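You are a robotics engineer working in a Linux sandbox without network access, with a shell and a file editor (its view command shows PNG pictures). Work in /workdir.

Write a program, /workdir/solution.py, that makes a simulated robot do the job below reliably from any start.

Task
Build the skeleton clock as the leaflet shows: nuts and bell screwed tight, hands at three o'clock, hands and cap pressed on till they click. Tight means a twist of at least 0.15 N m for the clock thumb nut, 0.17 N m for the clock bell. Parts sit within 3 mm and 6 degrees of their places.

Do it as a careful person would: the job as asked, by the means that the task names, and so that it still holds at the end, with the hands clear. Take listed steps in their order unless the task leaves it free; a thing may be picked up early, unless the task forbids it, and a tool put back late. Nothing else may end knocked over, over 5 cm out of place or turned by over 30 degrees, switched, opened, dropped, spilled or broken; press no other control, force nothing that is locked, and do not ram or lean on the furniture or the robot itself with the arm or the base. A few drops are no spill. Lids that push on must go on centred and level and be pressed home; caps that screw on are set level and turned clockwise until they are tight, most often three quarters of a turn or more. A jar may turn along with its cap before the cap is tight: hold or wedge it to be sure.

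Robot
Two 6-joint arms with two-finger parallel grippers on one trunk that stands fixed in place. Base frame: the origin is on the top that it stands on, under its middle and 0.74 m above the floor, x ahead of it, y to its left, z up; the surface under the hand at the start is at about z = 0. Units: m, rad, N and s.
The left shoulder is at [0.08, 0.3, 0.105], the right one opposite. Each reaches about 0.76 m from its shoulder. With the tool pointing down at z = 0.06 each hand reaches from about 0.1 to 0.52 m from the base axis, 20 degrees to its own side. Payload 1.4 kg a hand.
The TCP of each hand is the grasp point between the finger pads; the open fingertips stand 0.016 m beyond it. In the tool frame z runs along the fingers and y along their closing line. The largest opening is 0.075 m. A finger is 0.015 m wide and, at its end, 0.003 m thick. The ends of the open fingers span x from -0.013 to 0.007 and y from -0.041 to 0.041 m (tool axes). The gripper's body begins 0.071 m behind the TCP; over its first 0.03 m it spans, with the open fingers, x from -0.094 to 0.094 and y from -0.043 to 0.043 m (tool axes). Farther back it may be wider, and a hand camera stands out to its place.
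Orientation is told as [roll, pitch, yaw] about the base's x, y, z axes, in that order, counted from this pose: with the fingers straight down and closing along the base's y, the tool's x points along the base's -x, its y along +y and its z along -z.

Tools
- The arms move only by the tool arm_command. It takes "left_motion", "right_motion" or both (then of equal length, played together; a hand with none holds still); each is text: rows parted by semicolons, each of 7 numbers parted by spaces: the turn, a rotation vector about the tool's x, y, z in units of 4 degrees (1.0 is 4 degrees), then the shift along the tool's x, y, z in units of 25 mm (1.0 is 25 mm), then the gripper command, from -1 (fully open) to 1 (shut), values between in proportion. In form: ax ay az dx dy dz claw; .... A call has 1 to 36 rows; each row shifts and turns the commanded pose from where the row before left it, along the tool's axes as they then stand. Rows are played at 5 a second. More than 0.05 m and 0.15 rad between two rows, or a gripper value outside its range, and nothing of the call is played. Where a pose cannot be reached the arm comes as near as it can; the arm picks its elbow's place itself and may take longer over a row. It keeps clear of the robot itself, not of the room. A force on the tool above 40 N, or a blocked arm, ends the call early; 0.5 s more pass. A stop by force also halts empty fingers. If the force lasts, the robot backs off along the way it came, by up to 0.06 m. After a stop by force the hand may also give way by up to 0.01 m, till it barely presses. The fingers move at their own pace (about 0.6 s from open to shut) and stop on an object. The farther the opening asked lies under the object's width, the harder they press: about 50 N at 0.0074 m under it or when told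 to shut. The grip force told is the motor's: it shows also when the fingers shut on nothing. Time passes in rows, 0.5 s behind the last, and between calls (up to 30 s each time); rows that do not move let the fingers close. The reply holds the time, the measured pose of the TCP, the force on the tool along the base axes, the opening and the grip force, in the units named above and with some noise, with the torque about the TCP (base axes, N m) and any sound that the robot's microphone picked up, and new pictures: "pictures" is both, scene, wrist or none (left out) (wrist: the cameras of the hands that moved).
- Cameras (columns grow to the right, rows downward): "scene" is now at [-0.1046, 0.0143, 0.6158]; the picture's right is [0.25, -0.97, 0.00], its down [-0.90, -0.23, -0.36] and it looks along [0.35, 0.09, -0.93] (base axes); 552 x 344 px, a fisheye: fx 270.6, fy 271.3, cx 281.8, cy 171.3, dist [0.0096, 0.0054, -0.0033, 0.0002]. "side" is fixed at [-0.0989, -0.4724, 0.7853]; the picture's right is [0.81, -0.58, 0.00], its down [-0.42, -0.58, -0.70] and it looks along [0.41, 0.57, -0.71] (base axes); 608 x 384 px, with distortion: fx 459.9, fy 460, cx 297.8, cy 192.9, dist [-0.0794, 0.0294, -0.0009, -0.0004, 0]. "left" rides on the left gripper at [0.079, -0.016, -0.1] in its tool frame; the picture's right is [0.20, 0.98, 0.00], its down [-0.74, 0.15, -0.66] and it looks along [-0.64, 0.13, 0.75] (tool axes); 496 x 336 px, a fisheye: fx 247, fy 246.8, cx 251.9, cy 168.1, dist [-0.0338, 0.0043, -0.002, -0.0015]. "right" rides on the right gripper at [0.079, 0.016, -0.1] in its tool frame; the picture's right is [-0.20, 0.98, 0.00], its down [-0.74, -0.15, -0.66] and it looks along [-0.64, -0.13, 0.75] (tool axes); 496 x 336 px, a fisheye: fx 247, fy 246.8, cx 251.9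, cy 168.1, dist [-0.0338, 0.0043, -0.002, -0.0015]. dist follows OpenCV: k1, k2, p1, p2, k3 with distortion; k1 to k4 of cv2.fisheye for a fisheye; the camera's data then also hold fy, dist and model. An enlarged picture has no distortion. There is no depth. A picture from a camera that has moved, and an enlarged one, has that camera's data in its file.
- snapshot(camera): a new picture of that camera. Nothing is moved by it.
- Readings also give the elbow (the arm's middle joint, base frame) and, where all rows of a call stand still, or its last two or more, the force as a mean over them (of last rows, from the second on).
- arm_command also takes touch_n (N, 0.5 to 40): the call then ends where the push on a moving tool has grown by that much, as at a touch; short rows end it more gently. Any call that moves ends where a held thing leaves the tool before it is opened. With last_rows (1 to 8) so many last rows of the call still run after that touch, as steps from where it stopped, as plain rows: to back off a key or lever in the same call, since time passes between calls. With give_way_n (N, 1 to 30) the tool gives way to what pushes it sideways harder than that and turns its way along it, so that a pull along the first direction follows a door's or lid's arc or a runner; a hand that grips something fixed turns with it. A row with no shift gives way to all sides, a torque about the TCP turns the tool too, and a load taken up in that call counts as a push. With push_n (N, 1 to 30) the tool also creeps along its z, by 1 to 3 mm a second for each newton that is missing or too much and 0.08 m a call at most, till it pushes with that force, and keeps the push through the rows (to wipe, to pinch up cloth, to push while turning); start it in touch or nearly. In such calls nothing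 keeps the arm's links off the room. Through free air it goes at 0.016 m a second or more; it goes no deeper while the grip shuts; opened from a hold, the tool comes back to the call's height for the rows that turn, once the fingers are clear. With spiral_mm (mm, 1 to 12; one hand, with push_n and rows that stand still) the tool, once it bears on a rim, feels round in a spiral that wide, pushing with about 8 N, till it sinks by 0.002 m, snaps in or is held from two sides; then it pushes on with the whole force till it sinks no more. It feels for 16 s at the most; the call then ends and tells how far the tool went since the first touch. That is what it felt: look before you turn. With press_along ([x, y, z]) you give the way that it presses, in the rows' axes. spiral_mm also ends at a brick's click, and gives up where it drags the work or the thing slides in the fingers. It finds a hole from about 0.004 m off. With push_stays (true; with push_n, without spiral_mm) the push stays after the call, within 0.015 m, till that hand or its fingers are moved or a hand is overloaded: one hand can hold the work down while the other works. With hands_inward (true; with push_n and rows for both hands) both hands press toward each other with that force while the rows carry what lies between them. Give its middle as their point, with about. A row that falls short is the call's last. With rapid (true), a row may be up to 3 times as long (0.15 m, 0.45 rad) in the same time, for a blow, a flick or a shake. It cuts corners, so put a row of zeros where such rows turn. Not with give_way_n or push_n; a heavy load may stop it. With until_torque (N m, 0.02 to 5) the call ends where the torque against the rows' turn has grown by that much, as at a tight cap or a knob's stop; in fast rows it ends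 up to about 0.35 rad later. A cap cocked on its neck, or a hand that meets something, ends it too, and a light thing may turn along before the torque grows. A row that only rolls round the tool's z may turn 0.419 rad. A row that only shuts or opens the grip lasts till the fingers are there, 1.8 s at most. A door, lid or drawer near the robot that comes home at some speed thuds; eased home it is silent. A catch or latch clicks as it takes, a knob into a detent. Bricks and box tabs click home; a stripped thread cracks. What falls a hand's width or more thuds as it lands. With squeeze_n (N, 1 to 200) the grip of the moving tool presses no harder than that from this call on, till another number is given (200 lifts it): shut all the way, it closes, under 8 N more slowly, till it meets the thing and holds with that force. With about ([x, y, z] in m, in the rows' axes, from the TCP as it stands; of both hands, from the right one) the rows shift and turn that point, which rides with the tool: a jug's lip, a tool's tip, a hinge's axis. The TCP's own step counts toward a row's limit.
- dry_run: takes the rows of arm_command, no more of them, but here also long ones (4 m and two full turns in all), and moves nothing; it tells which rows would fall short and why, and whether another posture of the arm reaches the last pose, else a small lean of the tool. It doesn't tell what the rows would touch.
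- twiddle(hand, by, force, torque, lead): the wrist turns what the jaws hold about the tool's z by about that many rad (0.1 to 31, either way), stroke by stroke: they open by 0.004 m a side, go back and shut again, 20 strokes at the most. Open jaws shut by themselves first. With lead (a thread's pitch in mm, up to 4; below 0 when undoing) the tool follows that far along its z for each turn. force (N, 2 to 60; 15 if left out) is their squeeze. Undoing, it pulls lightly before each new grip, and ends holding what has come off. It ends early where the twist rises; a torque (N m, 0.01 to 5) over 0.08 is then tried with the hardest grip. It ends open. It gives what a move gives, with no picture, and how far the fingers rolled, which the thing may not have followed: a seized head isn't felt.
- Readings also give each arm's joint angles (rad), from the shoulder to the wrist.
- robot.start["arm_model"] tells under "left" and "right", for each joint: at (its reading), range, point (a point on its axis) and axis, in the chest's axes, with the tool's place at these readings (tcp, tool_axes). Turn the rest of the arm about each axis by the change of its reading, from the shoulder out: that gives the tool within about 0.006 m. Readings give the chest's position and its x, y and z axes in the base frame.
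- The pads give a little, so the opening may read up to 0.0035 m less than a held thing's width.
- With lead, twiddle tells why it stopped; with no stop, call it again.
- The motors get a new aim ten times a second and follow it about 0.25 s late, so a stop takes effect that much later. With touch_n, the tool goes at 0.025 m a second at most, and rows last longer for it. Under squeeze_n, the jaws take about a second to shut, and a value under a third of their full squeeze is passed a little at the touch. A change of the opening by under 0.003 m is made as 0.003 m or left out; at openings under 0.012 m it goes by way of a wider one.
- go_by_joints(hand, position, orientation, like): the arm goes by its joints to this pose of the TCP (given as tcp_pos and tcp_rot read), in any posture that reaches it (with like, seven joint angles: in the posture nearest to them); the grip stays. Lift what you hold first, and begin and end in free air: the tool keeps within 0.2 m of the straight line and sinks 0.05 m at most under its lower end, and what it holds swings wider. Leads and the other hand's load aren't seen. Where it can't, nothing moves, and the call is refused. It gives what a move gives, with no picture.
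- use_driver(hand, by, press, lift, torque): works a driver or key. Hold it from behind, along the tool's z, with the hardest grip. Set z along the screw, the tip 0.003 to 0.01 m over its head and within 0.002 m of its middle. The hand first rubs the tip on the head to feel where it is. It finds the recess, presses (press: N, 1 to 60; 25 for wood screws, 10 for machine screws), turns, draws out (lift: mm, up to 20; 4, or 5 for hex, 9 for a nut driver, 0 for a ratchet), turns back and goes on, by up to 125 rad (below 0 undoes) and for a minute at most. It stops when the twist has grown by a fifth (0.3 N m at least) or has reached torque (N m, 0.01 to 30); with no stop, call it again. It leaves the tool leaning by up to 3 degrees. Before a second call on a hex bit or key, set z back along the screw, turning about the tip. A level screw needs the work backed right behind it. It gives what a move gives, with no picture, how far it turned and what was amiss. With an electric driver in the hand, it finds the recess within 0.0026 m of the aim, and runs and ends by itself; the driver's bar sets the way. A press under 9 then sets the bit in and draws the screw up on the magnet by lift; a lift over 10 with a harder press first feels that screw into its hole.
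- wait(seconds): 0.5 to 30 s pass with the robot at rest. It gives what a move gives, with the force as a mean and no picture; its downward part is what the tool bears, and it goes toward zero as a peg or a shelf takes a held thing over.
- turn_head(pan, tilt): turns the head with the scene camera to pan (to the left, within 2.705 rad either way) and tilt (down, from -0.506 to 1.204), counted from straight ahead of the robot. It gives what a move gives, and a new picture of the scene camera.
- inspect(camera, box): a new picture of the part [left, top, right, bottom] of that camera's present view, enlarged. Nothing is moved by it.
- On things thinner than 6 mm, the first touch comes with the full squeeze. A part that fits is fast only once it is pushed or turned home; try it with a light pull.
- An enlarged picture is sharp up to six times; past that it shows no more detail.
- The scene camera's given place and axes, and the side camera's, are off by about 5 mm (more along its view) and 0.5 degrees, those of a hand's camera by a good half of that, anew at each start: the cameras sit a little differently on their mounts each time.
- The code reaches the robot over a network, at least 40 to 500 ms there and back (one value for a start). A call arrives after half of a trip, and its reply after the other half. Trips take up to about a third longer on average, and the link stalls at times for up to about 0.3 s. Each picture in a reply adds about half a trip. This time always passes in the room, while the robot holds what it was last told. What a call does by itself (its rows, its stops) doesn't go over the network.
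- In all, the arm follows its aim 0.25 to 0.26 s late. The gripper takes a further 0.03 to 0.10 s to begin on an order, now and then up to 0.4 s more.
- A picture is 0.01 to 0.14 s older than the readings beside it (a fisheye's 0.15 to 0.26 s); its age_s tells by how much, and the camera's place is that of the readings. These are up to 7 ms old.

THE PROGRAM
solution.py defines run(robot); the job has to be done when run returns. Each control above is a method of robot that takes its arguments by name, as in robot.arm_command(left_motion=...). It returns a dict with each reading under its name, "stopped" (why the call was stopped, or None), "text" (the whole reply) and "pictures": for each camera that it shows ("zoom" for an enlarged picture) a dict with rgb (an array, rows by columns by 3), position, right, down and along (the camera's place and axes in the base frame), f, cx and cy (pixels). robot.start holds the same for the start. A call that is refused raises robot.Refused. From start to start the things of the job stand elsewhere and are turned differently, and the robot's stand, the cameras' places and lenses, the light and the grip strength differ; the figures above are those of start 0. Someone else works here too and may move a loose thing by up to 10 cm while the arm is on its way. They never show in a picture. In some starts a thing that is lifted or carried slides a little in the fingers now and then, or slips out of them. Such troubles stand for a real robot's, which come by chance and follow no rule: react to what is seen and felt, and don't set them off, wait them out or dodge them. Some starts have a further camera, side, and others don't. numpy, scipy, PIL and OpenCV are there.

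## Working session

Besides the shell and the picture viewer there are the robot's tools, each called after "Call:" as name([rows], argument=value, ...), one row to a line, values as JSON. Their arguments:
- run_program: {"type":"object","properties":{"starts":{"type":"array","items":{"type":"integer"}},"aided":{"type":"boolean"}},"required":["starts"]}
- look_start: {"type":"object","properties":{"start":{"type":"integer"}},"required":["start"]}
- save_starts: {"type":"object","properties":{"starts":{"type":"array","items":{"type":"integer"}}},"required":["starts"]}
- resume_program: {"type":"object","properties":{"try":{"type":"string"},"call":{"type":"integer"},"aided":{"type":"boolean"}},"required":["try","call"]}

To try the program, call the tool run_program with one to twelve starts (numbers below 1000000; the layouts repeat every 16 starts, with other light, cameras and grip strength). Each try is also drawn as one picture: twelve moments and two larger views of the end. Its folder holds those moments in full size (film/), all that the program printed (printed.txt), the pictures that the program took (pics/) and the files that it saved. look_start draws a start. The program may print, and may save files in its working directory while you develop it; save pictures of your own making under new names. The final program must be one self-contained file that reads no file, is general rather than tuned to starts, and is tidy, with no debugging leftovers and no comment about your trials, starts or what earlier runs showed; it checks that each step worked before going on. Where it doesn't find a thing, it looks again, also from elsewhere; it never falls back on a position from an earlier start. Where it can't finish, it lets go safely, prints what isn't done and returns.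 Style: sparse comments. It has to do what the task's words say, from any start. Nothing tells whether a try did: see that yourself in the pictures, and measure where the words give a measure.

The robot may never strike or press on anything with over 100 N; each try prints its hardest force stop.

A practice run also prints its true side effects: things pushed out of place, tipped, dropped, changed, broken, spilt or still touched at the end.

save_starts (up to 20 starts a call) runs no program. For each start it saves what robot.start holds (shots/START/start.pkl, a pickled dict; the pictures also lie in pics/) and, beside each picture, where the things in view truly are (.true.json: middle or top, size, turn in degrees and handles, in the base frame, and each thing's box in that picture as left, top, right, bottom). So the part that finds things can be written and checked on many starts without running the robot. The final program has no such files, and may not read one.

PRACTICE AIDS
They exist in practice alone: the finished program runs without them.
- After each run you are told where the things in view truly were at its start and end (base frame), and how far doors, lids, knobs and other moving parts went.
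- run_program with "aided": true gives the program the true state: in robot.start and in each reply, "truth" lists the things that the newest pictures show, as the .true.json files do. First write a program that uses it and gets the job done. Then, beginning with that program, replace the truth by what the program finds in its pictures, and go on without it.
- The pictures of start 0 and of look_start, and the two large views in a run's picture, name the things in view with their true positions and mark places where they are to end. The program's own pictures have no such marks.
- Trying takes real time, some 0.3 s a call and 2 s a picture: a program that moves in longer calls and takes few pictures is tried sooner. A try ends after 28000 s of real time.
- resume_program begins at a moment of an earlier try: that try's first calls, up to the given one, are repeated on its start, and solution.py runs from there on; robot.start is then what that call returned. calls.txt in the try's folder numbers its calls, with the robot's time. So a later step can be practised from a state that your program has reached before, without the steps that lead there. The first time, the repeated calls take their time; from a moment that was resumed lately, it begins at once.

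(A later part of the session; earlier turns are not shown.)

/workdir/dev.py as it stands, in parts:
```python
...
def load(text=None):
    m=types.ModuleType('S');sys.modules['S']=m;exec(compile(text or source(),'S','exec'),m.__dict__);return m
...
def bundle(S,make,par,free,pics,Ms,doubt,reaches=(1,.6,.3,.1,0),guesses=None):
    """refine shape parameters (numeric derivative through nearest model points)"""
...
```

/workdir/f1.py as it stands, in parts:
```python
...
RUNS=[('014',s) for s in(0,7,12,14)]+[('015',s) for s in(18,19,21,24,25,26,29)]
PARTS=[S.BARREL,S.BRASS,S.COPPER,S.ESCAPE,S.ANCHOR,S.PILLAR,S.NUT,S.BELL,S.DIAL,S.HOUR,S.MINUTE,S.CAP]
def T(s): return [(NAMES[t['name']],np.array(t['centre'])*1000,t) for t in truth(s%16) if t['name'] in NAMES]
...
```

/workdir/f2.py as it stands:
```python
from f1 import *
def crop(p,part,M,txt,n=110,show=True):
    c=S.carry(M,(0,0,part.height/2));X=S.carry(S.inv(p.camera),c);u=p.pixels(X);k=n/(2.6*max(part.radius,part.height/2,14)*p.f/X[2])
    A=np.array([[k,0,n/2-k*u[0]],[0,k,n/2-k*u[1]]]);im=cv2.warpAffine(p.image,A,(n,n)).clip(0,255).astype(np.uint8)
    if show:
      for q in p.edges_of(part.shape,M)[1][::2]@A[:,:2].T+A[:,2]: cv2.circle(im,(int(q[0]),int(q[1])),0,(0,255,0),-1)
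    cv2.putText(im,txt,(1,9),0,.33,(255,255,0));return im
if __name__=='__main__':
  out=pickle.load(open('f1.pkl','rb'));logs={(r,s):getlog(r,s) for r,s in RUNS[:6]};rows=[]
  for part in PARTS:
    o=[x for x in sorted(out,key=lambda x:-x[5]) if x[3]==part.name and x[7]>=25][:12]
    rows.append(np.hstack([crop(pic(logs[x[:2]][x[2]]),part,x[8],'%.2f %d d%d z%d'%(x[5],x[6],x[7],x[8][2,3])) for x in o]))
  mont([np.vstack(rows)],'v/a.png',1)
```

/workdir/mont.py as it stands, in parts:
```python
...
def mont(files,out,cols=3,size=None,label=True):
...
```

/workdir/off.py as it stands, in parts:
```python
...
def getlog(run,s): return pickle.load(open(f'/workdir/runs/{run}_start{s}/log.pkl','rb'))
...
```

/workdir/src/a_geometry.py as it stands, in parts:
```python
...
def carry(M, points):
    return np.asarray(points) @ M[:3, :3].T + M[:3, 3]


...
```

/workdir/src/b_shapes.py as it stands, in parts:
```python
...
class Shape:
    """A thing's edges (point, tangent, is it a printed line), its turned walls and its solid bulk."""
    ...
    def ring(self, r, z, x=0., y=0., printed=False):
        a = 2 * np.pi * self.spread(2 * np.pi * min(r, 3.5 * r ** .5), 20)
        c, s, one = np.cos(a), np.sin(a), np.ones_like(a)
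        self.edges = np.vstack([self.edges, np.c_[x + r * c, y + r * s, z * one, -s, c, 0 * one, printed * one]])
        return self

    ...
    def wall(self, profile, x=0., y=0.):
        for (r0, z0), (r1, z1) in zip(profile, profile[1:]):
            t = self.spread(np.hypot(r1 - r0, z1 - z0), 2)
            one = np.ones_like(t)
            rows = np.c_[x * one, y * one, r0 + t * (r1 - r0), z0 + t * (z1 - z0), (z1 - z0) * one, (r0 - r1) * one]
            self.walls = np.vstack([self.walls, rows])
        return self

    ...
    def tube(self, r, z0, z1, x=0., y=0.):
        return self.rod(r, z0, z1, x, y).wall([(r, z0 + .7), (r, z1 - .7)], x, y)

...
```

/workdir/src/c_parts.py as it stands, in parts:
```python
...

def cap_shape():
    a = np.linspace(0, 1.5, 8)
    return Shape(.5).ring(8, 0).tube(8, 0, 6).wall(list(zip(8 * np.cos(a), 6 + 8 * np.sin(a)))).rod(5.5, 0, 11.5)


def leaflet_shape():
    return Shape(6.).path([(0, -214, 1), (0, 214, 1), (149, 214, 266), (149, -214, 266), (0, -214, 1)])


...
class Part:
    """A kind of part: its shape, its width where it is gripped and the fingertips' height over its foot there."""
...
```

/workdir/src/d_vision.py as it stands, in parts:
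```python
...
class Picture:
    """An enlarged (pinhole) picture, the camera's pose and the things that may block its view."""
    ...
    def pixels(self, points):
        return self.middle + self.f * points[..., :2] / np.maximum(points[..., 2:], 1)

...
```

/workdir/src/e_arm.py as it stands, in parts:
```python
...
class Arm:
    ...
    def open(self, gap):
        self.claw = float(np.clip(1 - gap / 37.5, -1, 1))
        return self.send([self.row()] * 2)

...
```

View /workdir/v/a.png

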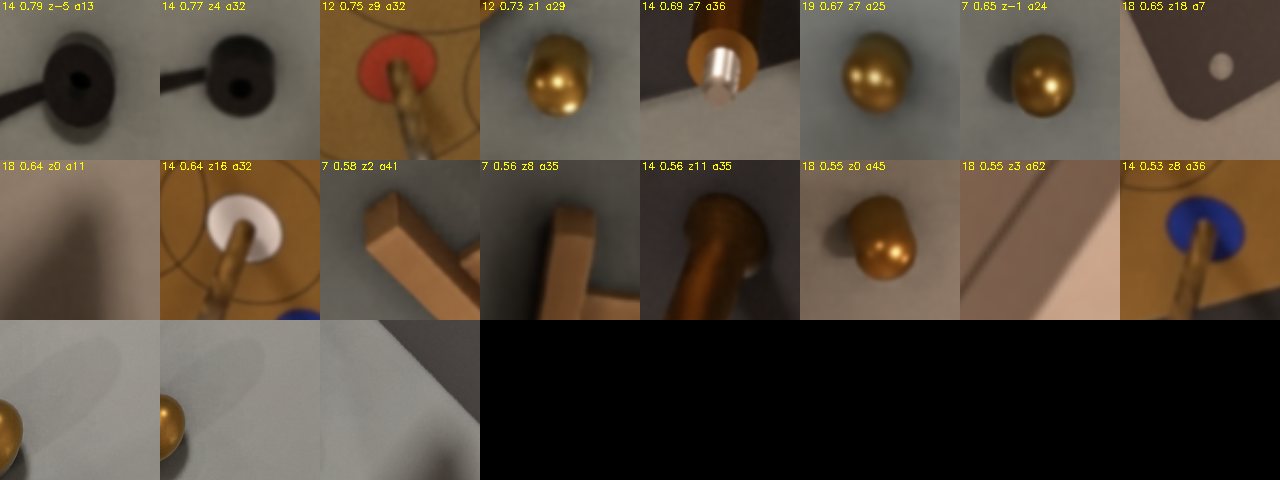

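```bash
cd /workdir; cat > f4.py <<'E'
from f2 import *
out=pickle.load(open('f1.pkl','rb'));logs={(r,s):getlog(r,s) for r,s in RUNS[:6]}
P=[];Ms=[]
for x in sorted(out,key=lambda x:-x[5]):
    if x[3]=='cap' and x[8][1,3]<100 and (x[1],round(x[5],2)) in((12,.73),(19,.67),(7,.65),(18,.55)) and abs(x[8][2,3])<8 and x[6]>60 and min(S.norm(c[:2]-x[8][:2,3]) for _,c,_ in T(x[1]))>45:
        p=pic(logs[x[:2]][x[2]]);col=cv2.getRectSubPix(p.image,(9,9),tuple(p.pixels(S.carry(S.inv(p.camera)@x[8],(0,0,7))))).mean((0,1))
        if col[0]>2*col[2]: P.append(p);Ms.append(x[8]);print(x[:3],x[8][:3,3])
def cap(q):
    a=np.linspace(0,1.5,8);r,h,d=q['r'],q['h'],q['d']
    return S.Shape(.5).ring(r,0).tube(r,0,h).wall(list(zip(r*np.cos(a),h+d*np.sin(a)))).rod(.7*r,0,h+.7*d)
G=[]
for p,M in zip(P,Ms):
    o=p.camera[:3,3];c=M[:3,3];c=o+(c-o)*o[2]/(o[2]-c[2]);G.append(S.at(*c))
q,Ms=bundle(S,cap,dict(r=7.5,h=8,d=7.5),['r','h','d'],P,G,[5,5,2,.005,.005,1e-4],(2,1,.6,.3,0))
part=S.Part('cap',cap(q),15,2);ims=[crop(p,part,M,'%.1f'%M[2,3],260) for p,M in zip(P,Ms)]
L=pickle.load(open('runs/012_start0/log.pkl','rb'));print([(i,e['tag']) for i,e in enumerate(L)])
ims+=[cv2.resize(L[i]['shot']['rgb'],(390,390)) for i in range(len(L)) if L[i]['tag'] in('loc','inh')][:3]
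mont(ims,'v/a.png',4)
E
python3 f4.py
```

```text
('014', 12, 27) [ 284.02 -296.6     1.85]
('015', 19, 48) [ 139.91 -214.09    7.2 ]
('014', 7, 33) [183.15  -9.57  -1.91]
('015', 18, 55) [213.07 -46.17   0.63]
{'r': (6.79, 0.04), 'h': (11.51, 0.71), 'd': (4.63, 1.71)} [0.72 0.96 0.91 0.94]
[(0, 'loc'), (1, 'loc'), (2, 'inh'), (3, 'inh'), (4, 'base'), (5, 'inh'), (6, 'base'), (7, 'inh'), (8, 'base'), (9, 'inh'), (10, 'base'), (11, 'inh'), (12, 'inh'), (13, 'base'), (14, 'loc'), (15, 'base'), (16, 'loc'), (17, 'loc'), (18, 'inh'), (19, 'inh'), (20, 'base'), (21, 'inh'), (22, 'base'), (23, 'inh'), (24, 'base'), (25, 'inh'), (26, 'base'), (27, 'inh'), (28, 'inh'), (29, 'base'), (30, 'loc'), (31, 'base')]
```

View /workdir/v/a.png

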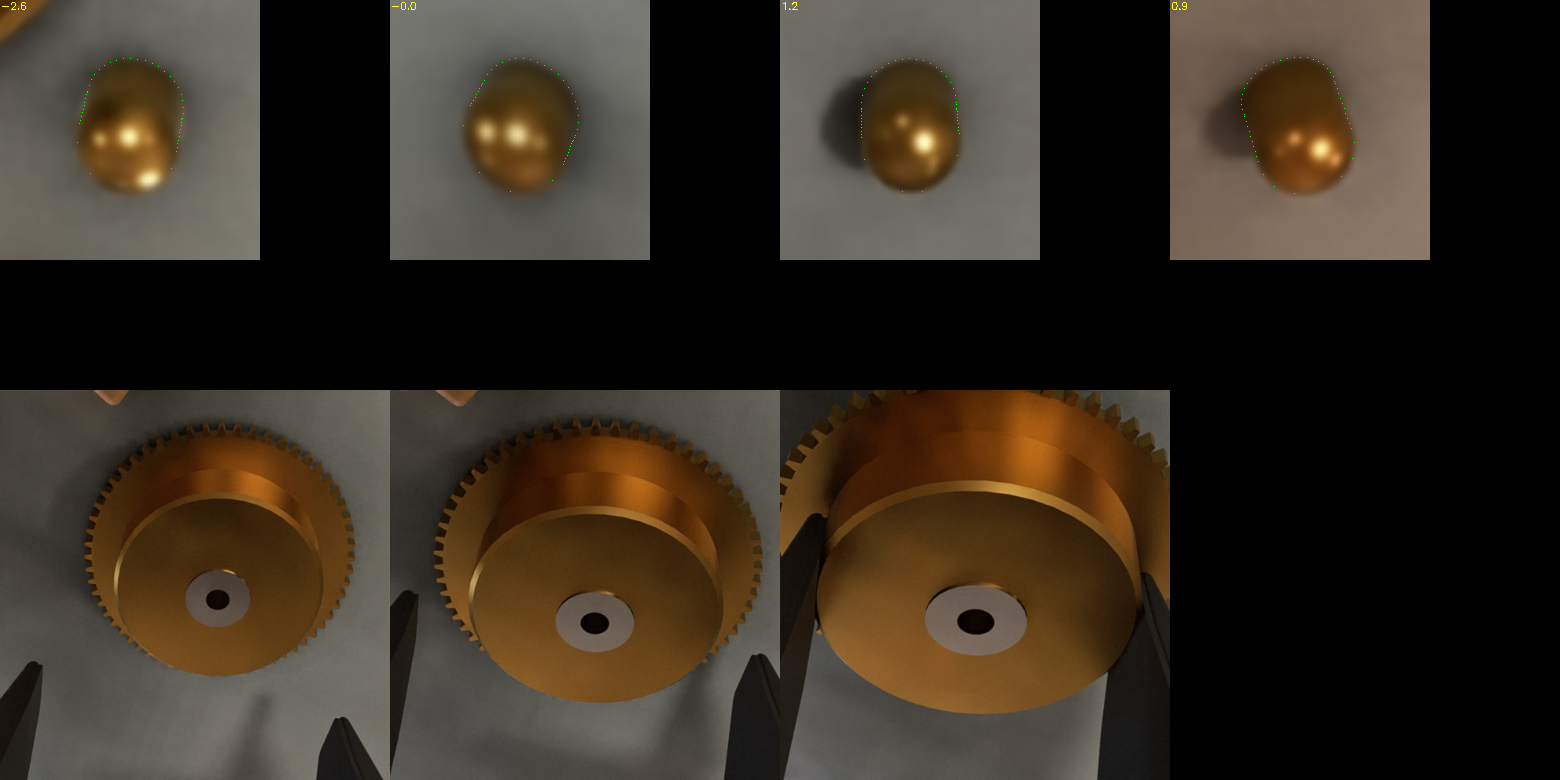

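```bash
cd /workdir; python3 - <<'E'
p='src/c_parts.py';s=open(p).read()
a=s.index('def cap_shape');b=s.index('def leaflet_shape')
s=s[:a]+'''def cap_shape():
    a = np.linspace(0, 1.4, 30)
    return Shape(.5).ring(6.9, 0).tube(6.9, 0, 10).wall(list(zip(6.9 * np.cos(a), 10 + 6 * np.sin(a)))).rod(3, 0, 15.4)


'''+s[b:]
open(p,'w').write(s)
E
cat > f5.py <<'E'
from f2 import *
L=pickle.load(open('runs/012_start0/log.pkl','rb'))
def bar(q):
    s=S.Shape().ring(q['b'],16).ring(q['s'],16).ring(q['t'],q['zt']).ring(q['r'],q['zr'])
    return s.tube(q['r'],2.6,q['zr']).rod(q['t'],14,q['zt']).rod(33,0,2.6)
idx=[0,1,2,3,14]
P=[S.Picture(L[i]['shot'],L[i]['camera']) for i in idx];Ms=[L[i]['items'][0] for i in idx]
out=pickle.load(open('f1.pkl','rb'));logs={(r,s):getlog(r,s) for r,s in RUNS[:6]}
for x in out:
    if x[3]=='barrel' and x[7]<25 and x[5]>.6: P.append(pic(logs[x[:2]][x[2]]));Ms.append(x[8])
q,Ms=bundle(S,bar,dict(b=2.85,s=8,t=25,zt=15.2,r=26,zr=14.2),['b','s','t','zt','zr'],P,Ms,[3,3,3,.02,.02,1e-4],(.6,.3,.1,0))
print([round(M[2,3],1) for M in Ms])
PR={'barrel':(16,15.2),'brass wheel':(26.3,20.6),'copper wheel':(22.4,25.6),'escape wheel':(15.6,30.5),'anchor':(5,42),'pillar':(6.2,44),'thumb nut':(7,14),'bell':(15,14),'dial':(20,8),'hour hand':(5.5,10),'minute hand':(5.5,10),'cap':(4,8)}
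grey={(k,side):np.median([np.median(e['shot']['rgb'][::8,::8].reshape(-1,3),0) for e in l if e['tag']=='tile' and e['side']==side],0) for k,l in logs.items() for side in('left','right')}
print(np.array(list(grey.values())).astype(int).tolist())
for part in PARTS:
    r,z=PR[part.name];pts=S.Shape(3).ring(r,z).edges[:,:3];row=[]
    for x in out:
        if x[3]==part.name and x[5]>.65 and x[6]>100 and (x[7]<25 or x[7]==999):
            e=logs[x[:2]][x[2]];p=pic(e);u=p.pixels(S.carry(S.inv(p.camera)@x[8],pts)).astype(np.float32)
            c=np.median(cv2.remap(p.image,u[None],None,1,borderMode=1)[0],0)/grey[x[:2],e['side']];row.append('%.1f/%.2f/%.2f'%(c.mean(),(c[0]-c[2])/c.sum(),(c[1]-c[2])/(abs(c[0]-c[2])+.01)))
    print(part.name,' '.join(row[::len(row)//14+1]))
E
python3 f5.py
```

```text
{'b': (2.86, 0.02), 's': (8.02, 0.01), 't': (24.99, 0.01), 'zt': (15.2, 0.02), 'zr': (14.13, 0.02)} [0.89 0.89 0.86 0.85 0.89 0.88 0.88 0.75 0.71 0.78 0.68 0.68 0.81]
[np.float64(-0.4), np.float64(-1.1), np.float64(21.0), np.float64(51.5), np.float64(25.8), np.float64(-2.0), np.float64(-1.1), np.float64(2.8), np.float64(10.4), np.float64(10.4), np.float64(11.3), np.float64(9.9), np.float64(9.6)]
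[[110, 95, 75], [121, 114, 108], [103, 93, 72], [98, 90, 81], [126, 115, 95], [121, 114, 103], [132, 109, 89], [111, 97, 85], [112, 97, 75], [116, 96, 81], [118, 102, 88], [107, 101, 93]]
barrel 0.8/0.29/0.61 0.7/0.31/0.62 0.7/0.32/0.57 0.9/0.29/0.59 0.7/0.31/0.63 0.7/0.32/0.57 0.6/0.33/0.57 0.8/0.33/0.60
brass wheel 0.7/0.31/0.62 0.7/0.33/0.60 0.8/0.31/0.55 0.9/0.28/0.60 0.8/0.30/0.59 0.7/0.30/0.63 0.6/0.32/0.62 0.8/0.31/0.63 0.8/0.30/0.55 0.8/0.30/0.60 0.7/0.33/0.57
copper wheel 0.6/0.38/0.23 0.6/0.38/0.22 0.7/0.35/0.20 1.0/0.29/0.24 0.6/0.39/0.23 0.4/0.46/0.24
escape wheel 1.3/-0.04/-0.85 0.9/-0.02/-1.91 1.4/-0.03/-0.89 1.2/-0.02/-0.93 1.0/-0.01/-1.28 1.8/-0.07/-0.58 1.6/-0.07/-0.57 1.1/-0.03/-1.23 1.1/-0.00/-1.67 1.1/-0.00/-1.02
anchor 0.3/-0.51/-0.77 0.3/-0.52/-0.77 0.2/-0.50/-0.82 0.5/-0.44/-0.74 0.5/-0.43/-0.74 0.3/-0.49/-0.75
pillar 1.2/0.23/0.69 0.5/0.34/0.61 0.8/0.24/0.61 0.7/0.33/0.55 0.8/0.28/0.61 2.1/-0.04/-0.52 0.9/0.28/0.64 0.7/0.31/0.64 0.6/0.36/0.62 0.8/0.30/0.56 0.8/0.32/0.57 0.5/0.37/0.59 0.4/0.38/0.58
thumb nut 0.6/0.37/0.57 0.6/0.38/0.56 0.5/0.41/0.51 0.9/0.34/0.59 0.7/0.36/0.58 0.7/0.34/0.63 0.6/0.35/0.62 0.5/0.39/0.54 0.9/0.29/0.63 0.7/0.39/0.55
bell 0.9/0.02/-0.16 1.0/-0.00/-1.98 0.9/-0.03/-1.43 1.2/0.00/-3.20 1.0/0.01/-0.53 1.0/0.00/0.13 0.9/0.01/0.28 1.0/-0.01/-3.91 0.9/0.00/-3.00 0.9/0.03/0.07
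dial 1.3/0.05/0.52 1.6/0.02/0.61 1.3/-0.05/-0.54 1.2/-0.06/-0.65
hour hand 0.2/0.05/0.14 0.2/0.02/-0.01 0.2/0.03/-0.19 0.2/0.04/0.04 0.2/0.06/0.30 0.2/0.04/0.21 0.2/0.11/0.30 0.3/0.10/0.32 0.3/0.06/0.23 0.3/0.05/0.20
minute hand 0.2/0.05/0.04 0.2/0.05/0.08 0.2/0.06/0.12 0.3/0.06/0.27 0.3/0.04/0.22 0.2/0.04/0.14 0.3/0.10/0.32
cap 
```

```bash
cd /workdir && ls && wc -l src/*.py *.py
```

```text
__pycache__
ba1.pkl
ba1.py
ba2.pkl
ba2.py
ba3.pkl
ba3.py
ba4.py
bases.pkl
dev.py
exp.py
f1.pkl
f1.py
f2.py
f3.py
f4.py
f5.py
g2.py
g3.py
g4.py
g5.py
g6.py
g_parts.py
g_plate.py
geo1.py
h1.py
h2.py
harness.py
kin.py
lab.py
mont.py
mos.py
off.py
pics
runs
shots
solution.py
src
start0
t1.py
t2.py
t3.py
t4.py
t5.py
t6.py
truth.py
v
vis0.py
    78 src/a_geometry.py
   104 src/b_shapes.py
   153 src/c_parts.py
   148 src/d_vision.py
   222 src/e_arm.py
   163 src/f_bench.py
    35 ba1.py
    29 ba2.py
    24 ba3.py
    37 ba4.py
    38 dev.py
    50 exp.py
    24 f1.py
    13 f2.py
     9 f3.py
    18 f4.py
    22 f5.py
    25 g2.py
    14 g3.py
    27 g4.py
    21 g5.py
    35 g6.py
    37 g_parts.py
    31 g_plate.py
    57 geo1.py
    22 h1.py
    11 h2.py
    21 harness.py
    32 kin.py
    68 lab.py
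    17 mont.py
    14 mos.py
    13 off.py
    17 solution.py
    34 t1.py
    27 t2.py
    18 t3.py
    11 t4.py
    14 t5.py
     2 t6.py
     7 truth.py
    76 vis0.py
  1818 total
```

```bash
cd /workdir && cat src/a_geometry.py src/b_shapes.py src/c_parts.py
```

```text
"""Builds the skeleton clock. Lengths are in mm, angles in rad, poses are 4 x 4 matrices."""
from itertools import islice, product

import cv2
import numpy as np
from scipy.optimize import least_squares
from scipy.spatial import cKDTree

inv, norm, deg = np.linalg.inv, np.linalg.norm, np.radians
UP = np.array([0., 0., 1.])
DOWN = np.diag([-1., 1., -1., 1.])


class Trouble(Exception):
    """A step did not work."""


# ---------------------------------------------------------------- geometry

def pose(place=(0, 0, 0), turn=(0, 0, 0)):
    M = np.eye(4)
    M[:3, :3] = cv2.Rodrigues(np.array(turn, float))[0]
    M[:3, 3] = place
    return M


def at(x, y, z=0., yaw=0.):
    return pose((x, y, z), (0, 0, yaw))


def raised(M, by):
    return at(0, 0, by) @ M


def axes_pose(place, x, y, z):
    u, _, v = np.linalg.svd(np.array([x, y, z], float).T)
    M = pose(place)
    M[:3, :3] = u @ v
    return M


def turn_of(M):
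    return cv2.Rodrigues(np.ascontiguousarray(M[:3, :3]))[0].ravel()


def twist(M):
    return np.r_[M[:3, 3], turn_of(M)]


def carry(M, points):
    return np.asarray(points) @ M[:3, :3].T + M[:3, 3]


def wrap(angle):
    return (angle + np.pi) % (2 * np.pi) - np.pi


def yaw_of(M):
    return np.arctan2(M[1, 0], M[0, 0])


def tilt_of(M):
    return np.arccos(np.clip(M[2, 2], -1, 1))


def apart(A, B):
    return norm(A[:2, 3] - B[:2, 3])


def level(M, z=None):
    return at(M[0, 3], M[1, 3], M[2, 3] if z is None else z, yaw_of(M))


def tool_at(tip, yaw, lean=0.):
    """The TCP's pose with the fingertips at tip; a lean points them away from the camera's side."""
    return at(*tip, yaw) @ pose(turn=(0, -lean, 0)) @ DOWN @ at(0, 0, -TIP)


# ---------------------------------------------------------------- shapes

class Shape:
    """A thing's edges (point, tangent, is it a printed line), its turned walls and its solid bulk."""

    def __init__(self, step=1.):
        self.step = step
        self.edges = np.zeros((0, 7))
        self.walls = np.zeros((0, 6))
        self.rods = np.zeros((0, 5))
        self.blocks = np.zeros((0, 6))

    def spread(self, length, least):
        n = max(least, int(length / self.step))
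        return (np.arange(n) + .5) / n

    def ring(self, r, z, x=0., y=0., printed=False):
        a = 2 * np.pi * self.spread(2 * np.pi * min(r, 3.5 * r ** .5), 20)
        c, s, one = np.cos(a), np.sin(a), np.ones_like(a)
        self.edges = np.vstack([self.edges, np.c_[x + r * c, y + r * s, z * one, -s, c, 0 * one, printed * one]])
        return self

    def path(self, corners, z=None):
        corners = np.array([c if z is None else (*c, z) for c in corners], float)
        for a, b in zip(corners, corners[1:]):
            t = self.spread(norm(b - a), 2)[:, None]
            rows = np.c_[a + t * (b - a), np.tile((b - a) / norm(b - a), (len(t), 1)), 0 * t]
            self.edges = np.vstack([self.edges, rows])
        return self

    def rectangle(self, x0, x1, y0, y1, z):
        return self.path([(x0, y0), (x1, y0), (x1, y1), (x0, y1), (x0, y0)], z)

    def wall(self, profile, x=0., y=0.):
        for (r0, z0), (r1, z1) in zip(profile, profile[1:]):
            t = self.spread(np.hypot(r1 - r0, z1 - z0), 2)
            one = np.ones_like(t)
            rows = np.c_[x * one, y * one, r0 + t * (r1 - r0), z0 + t * (z1 - z0), (z1 - z0) * one, (r0 - r1) * one]
            self.walls = np.vstack([self.walls, rows])
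        return self

    def rod(self, r, z0, z1, x=0., y=0.):
        self.rods = np.vstack([self.rods, [x, y, r, z0, z1]])
        return self

    def tube(self, r, z0, z1, x=0., y=0.):
        return self.rod(r, z0, z1, x, y).wall([(r, z0 + .7), (r, z1 - .7)], x, y)

    def block(self, x0, x1, y0, y1, z0, z1):
        self.blocks = np.vstack([self.blocks, [x0, y0, z0, x1, y1, z1]])
        return self

    def add(self, other, M, edges=False):
        """Takes in the bulk, and if asked the edges, of an upright shape at M."""
        for x, y, r, z0, z1 in other.rods:
            x, y, z = carry(M, (x, y, z0))
            self.rod(r, z, z + z1 - z0, x, y)
        self.blocks = np.vstack([self.blocks, other.blocks + np.tile(M[:3, 3], 2)])
        if edges:
            e = other.edges
            self.edges = np.vstack([self.edges, np.c_[carry(M, e[:, :3]), e[:, 3:6] @ M[:3, :3].T, e[:, 6]]])
        return self

    def skin(self):
        """Points spread over the bulk's top and rim."""
        points = []
        for x, y, r, z0, z1 in self.rods:
            for ring in np.arange(r, 0, -5):
                a = np.linspace(0, 2 * np.pi, int(1.5 * ring) + 5)[1:]
                for z in np.linspace(z0, z1, int((z1 - z0) / 10) + 2) if ring == r else (z1,):
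                    points.append(np.c_[x + ring * np.cos(a), y + ring * np.sin(a), z + 0 * a])
        for x0, y0, _, x1, y1, z in self.blocks:
            x, y = np.meshgrid(np.linspace(x0, x1, int((x1 - x0) / 7) + 2), np.linspace(y0, y1, int((y1 - y0) / 7) + 2))
            points.append(np.c_[x.ravel(), y.ravel(), np.full(x.size, z)])
        return np.vstack(points)

    def hides(self, points, eye):
        """Which points have some of this shape between them and the eye."""
        ray = (eye - points)[:, None] + 1e-9
        points = points[:, None]
        x, y, r, z0, z1 = self.rods.T
        a, b = (z0 + .15 - points[..., 2]) / ray[..., 2], (z1 - .15 - points[..., 2]) / ray[..., 2]
        t0, t1 = np.maximum(np.minimum(a, b), 0), np.minimum(np.maximum(a, b), 1)
        qx, qy = points[..., 0] - x, points[..., 1] - y
        t = np.clip(-(qx * ray[..., 0] + qy * ray[..., 1]) / (ray[..., :2] ** 2).sum(2), t0, np.maximum(t0, t1))
        hidden = ((t1 > t0) & (np.hypot(qx + t * ray[..., 0], qy + t * ray[..., 1]) < r - .1)).any(1)
        a, b = (self.blocks[:, :3] + .1 - points) / ray, (self.blocks[:, 3:] - .1 - points) / ray
        t0, t1 = np.maximum(np.minimum(a, b).max(2), 0), np.minimum(np.maximum(a, b).min(2), 1)
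        return hidden | (t1 > t0).any(1)

    def outline(self, eye):
        """The edges and wall contours that are seen from eye."""
        x, y, r, z, out, up = self.walls.T
        cosine = (r - up * (eye[2] - z) / out) / (np.hypot(eye[0] - x, eye[1] - y) + 1e-9)
        rows = [self.edges]
        for side in (1, -1):
            a = np.arctan2(eye[1] - y, eye[0] - x) + side * np.arccos(np.clip(cosine, -1, 1))
            points = np.c_[x + r * np.cos(a), y + r * np.sin(a), z]
            along = np.cross(np.c_[out * np.cos(a), out * np.sin(a), up], eye - points)
            rows.append(np.c_[points, along / norm(along, axis=1)[:, None], 0 * z][abs(cosine) < 1])
        rows = np.vstack(rows)
        return rows[~self.hides(rows[:, :3], eye)]


TIP = 16.
STUDS = [(85, -55), (85, 55), (-65, -55), (-65, 55)]
PINS = {'barrel': (-42.6, 0, 18), 'brass wheel': (0, 0, 88), 'copper wheel': (27.4, -27.3, 36),
        'escape wheel': (48.6, 0, 41), 'anchor': (79, 0, 41)}
DECK = 25.


def base_shape():
    s = Shape(2.).rectangle(-78, 98, -66, 66, 0).block(-78, 98, -66, 66, -4, 0).block(-88, 165, -81, 81, -DECK, -4)
    for (x, y, top), circle in zip(PINS.values(), (33.8, 29.85, 25.8, 19.3, 0)):
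        s.ring(8, 0, x, y).tube(2.5, 0, top - 3, x, y).rod(1.6, 0, top, x, y)
        if circle:
            s.ring(circle, 0, x, y, printed=True)
    for x, y in STUDS:
        s.tube(2.8, 0, 45, x, y).rod(2.8, 45, 57, x, y)
    return s.tube(5.9, 2, 33, 130).rod(5.9, -4, 44, 130)


def plate_shape():
    s = Shape(2.).rectangle(-78, 98, -66, 66, 3).rectangle(-64, -12, -44, 44, 3).rectangle(12, 72, -44, 44, 3)
    for x, y, r in [(x, y, 3.75) for x, y in STUDS] + [(0, 0, 3.15), (0, 30, 2.8), (0, -30, 2.8)]:
        s.ring(r, 3, x, y)
    for bar in ((-78, 98, 44, 66), (-78, 98, -66, -44), (-78, -64, -44, 44), (-12, 12, -44, 44), (72, 98, -44, 44)):
        s.block(*bar, 0, 3)
    return s


def barrel_shape():
    s = Shape().ring(2.85, 16).ring(8, 16).ring(25.3, 16).ring(26, 2.6)
    return s.tube(26, 2.6, 14.2).rod(25.3, 14, 16).rod(33, 0, 2.6)


def wheel_shape(height, face, rim, teeth):
    s = Shape(.8).ring(2.85, height).ring(7.75, height).ring(rim, face).ring(7.75, face)
    return s.tube(7.75, face, height).rod(teeth, face - 2.6, face - .1).rod(9, 0, face - 1)


def anchor_shape():
    s = Shape(.8).ring(2.85, 42).ring(6.8, 42).ring(6.8, 0).tube(6.8, 0, 42)
    for k in (1, -1):
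        s.path([(2.9, k * 6.5), (-6, k * 24.5), (-13.6, k * 24.5), (-18.4, k * 19.2), (-8.1, k * 20.6), (-3.1, k * 6.2)],
               30.5)
        for x, y in ((-1.5, 9), (-3.2, 13.5), (-5, 18), (-7, 22), (-11, 22.5), (-15, 21)):
            s.rod(2.5, 27.5, 30.4, x, k * y)
    return s


def pillar_shape():
    s = Shape(.8).ring(3.4, 44).ring(9, 44).ring(9, 40.5).ring(3.4, 0).ring(9, 0).ring(9, 3.5)
    return s.tube(7, 6, 38).tube(9, 0, 3.5).tube(9, 40.5, 44).rod(7, 0, 44)


def nut_shape():
    return Shape(.7).ring(3.4, 14).ring(11.04, 14).ring(7.5, 0).rod(7.5, 0, 4).tube(12, 4, 13).rod(11, 4, 14)


def hand_shape(length, width):
    s = Shape(.7).ring(2.83, 10).ring(8, 10).ring(8, 0).tube(8, 0, 10)
    s.path([(7.8, 1.9), (.715 * length, width), (length, 0), (.715 * length, -width), (7.8, -1.9)], 1)
    for x in np.arange(9, length, 3):
        s.rod(1.2, 0, .9, x)
    return s


def bell_shape():
    s = Shape(.8).ring(26.2, 0).wall([(26.2, 0), (25.7, 7), (21.3, 13.6)]).ring(21.1, 14.1).rod(25.4, 0, 7).rod(20.9, 0, 14)
    s.ring(8.05, 19.1).tube(8.05, 19.1, 29).ring(8.5, 32.2).rod(8.2, 29, 32.3).rod(5, 32, 35)
    return s.wall([(8.5, 32.2), (1, 40.2)]).ring(1, 40.2).rod(.9, 32, 40)


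def dial_shape():
    s = Shape().ring(3.15, 17).ring(10.45, 17).ring(10.45, 8.1).tube(10.45, 8.1, 17)
    s.ring(48, 8.1).ring(44.44, 8.1, printed=True).rod(48, 6, 8.1)
    for hour in range(12):
        for side in (.55, -.55):
            s.path(carry(at(0, 0, 8.1, hour * np.pi / 6), [(40.2, side, 0), (43.8, side, 0)]))
    return s


def cap_shape():
    a = np.linspace(0, 1.4, 30)
    return Shape(.5).ring(6.9, 0).tube(6.9, 0, 10).wall(list(zip(6.9 * np.cos(a), 10 + 6 * np.sin(a)))).rod(3, 0, 15.4)


def leaflet_shape():
    return Shape(6.).path([(0, -214, 1), (0, 214, 1), (149, 214, 266), (149, -214, 266), (0, -214, 1)])


def fingers_shape(gap):
    s = Shape(.6)
    for k in (1, -1):
        for line in ([(6.2, 3.26, 13.3), (6.2, 7.16, -8.9)], [(6.2, 7.66, -11.9), (6.2, 11.06, -20.4)],
                     [(6.1, .2, 14.65), (6.1, .9, 14.65)], [(6.2, 1.2, 15.3), (6.2, 2.2, 15.3)],
                     [(5.1, 0, 14.65), (-1.3, 0, 14.65)]):
            s.path([(x, k * (gap / 2 + y), z) for x, y, z in line])
    return s


class Part:
    """A kind of part: its shape, its width where it is gripped and the fingertips' height over its foot there."""

    def __init__(self, name, shape, width, grip, keyed=False):
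        self.name, self.shape, self.width, self.grip, self.keyed = name, shape, width, grip, keyed
        self.skin = shape.skin()
        self.height, self.radius = self.skin[:, 2].max(), norm(self.skin[:, :2], axis=1).max()


BARREL = Part('barrel', barrel_shape(), 52, 5)
BRASS = Part('brass wheel', wheel_shape(34, 20.6, 24.6, 30), 15.5, 23.5)
COPPER = Part('copper wheel', wheel_shape(38, 25.6, 20.7, 26), 15.5, 28)
ESCAPE = Part('escape wheel', wheel_shape(42, 30.5, 14.4, 19.5), 15.5, 33)
ANCHOR = Part('anchor', anchor_shape(), 13.6, 33, keyed=True)
PILLAR = Part('pillar', pillar_shape(), 18, 34)
PLATE = Part('front plate', plate_shape(), 24, -4, keyed=True)
NUT = Part('thumb nut', nut_shape(), 24, 4)
BELL = Part('bell', bell_shape(), 16.5, 22)
DIAL = Part('dial', dial_shape(), 21, 10, keyed=True)
HOUR = Part('hour hand', hand_shape(30, 5.25), 16, 2.5, keyed=True)
MINUTE = Part('minute hand', hand_shape(44, 3.2), 16, 2.5, keyed=True)
CAP = Part('cap', cap_shape(), 16, 2)


class Gripper:
    """The gripper's bulk in tool axes, at one opening."""
    LEVELS = [-62, -49, -37, -25, -7, 7, 16]
    BACK = [-94, -92, -58, -42, -24, -13, -6]
    THICK = [36, 34, 22, 14, 7.5, 4.5, 3]

    def __init__(self, gap):
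        self.half = gap / 2
        wide = max(50, self.half + 36)
        self.boxes = np.array([(-96, -wide, -90, 9, wide, -62), (-96, -36, -270, -10, 36, -90), (-10, -30, -135, 100, 30, -84)])

    def finger_distance(self, points):
        x, y, z = np.moveaxis(points, -1, 0)
        y = abs(y) - self.half
        dx = np.maximum(.75 * (np.interp(z, self.LEVELS, self.BACK) - x), x - 7)
        dy = np.maximum(-y, .9 * (y - np.interp(z, self.LEVELS, self.THICK)))
        return np.maximum(np.maximum(dx, dy), np.maximum(z - TIP, -62 - z))

    def distance(self, points):
        outside = np.maximum(self.boxes[:, :3] - points[:, None], points[:, None] - self.boxes[:, 3:]).max(2)
        return np.minimum(self.finger_distance(points), outside.min(1))

    def lowest(self, tool):
        """The height of the body's lowest corner."""
        return tool[2, 3] + np.minimum(self.boxes[:, :3] * tool[2, :3], self.boxes[:, 3:] * tool[2, :3]).sum(1).min()

    def hides(self, points, eye):
        shares = np.linspace(.01, .85, 50)[:, None] ** 1.3
        return (self.finger_distance(points[:, None] + shares * (eye - points)[:, None]) < .6).any(1)
```

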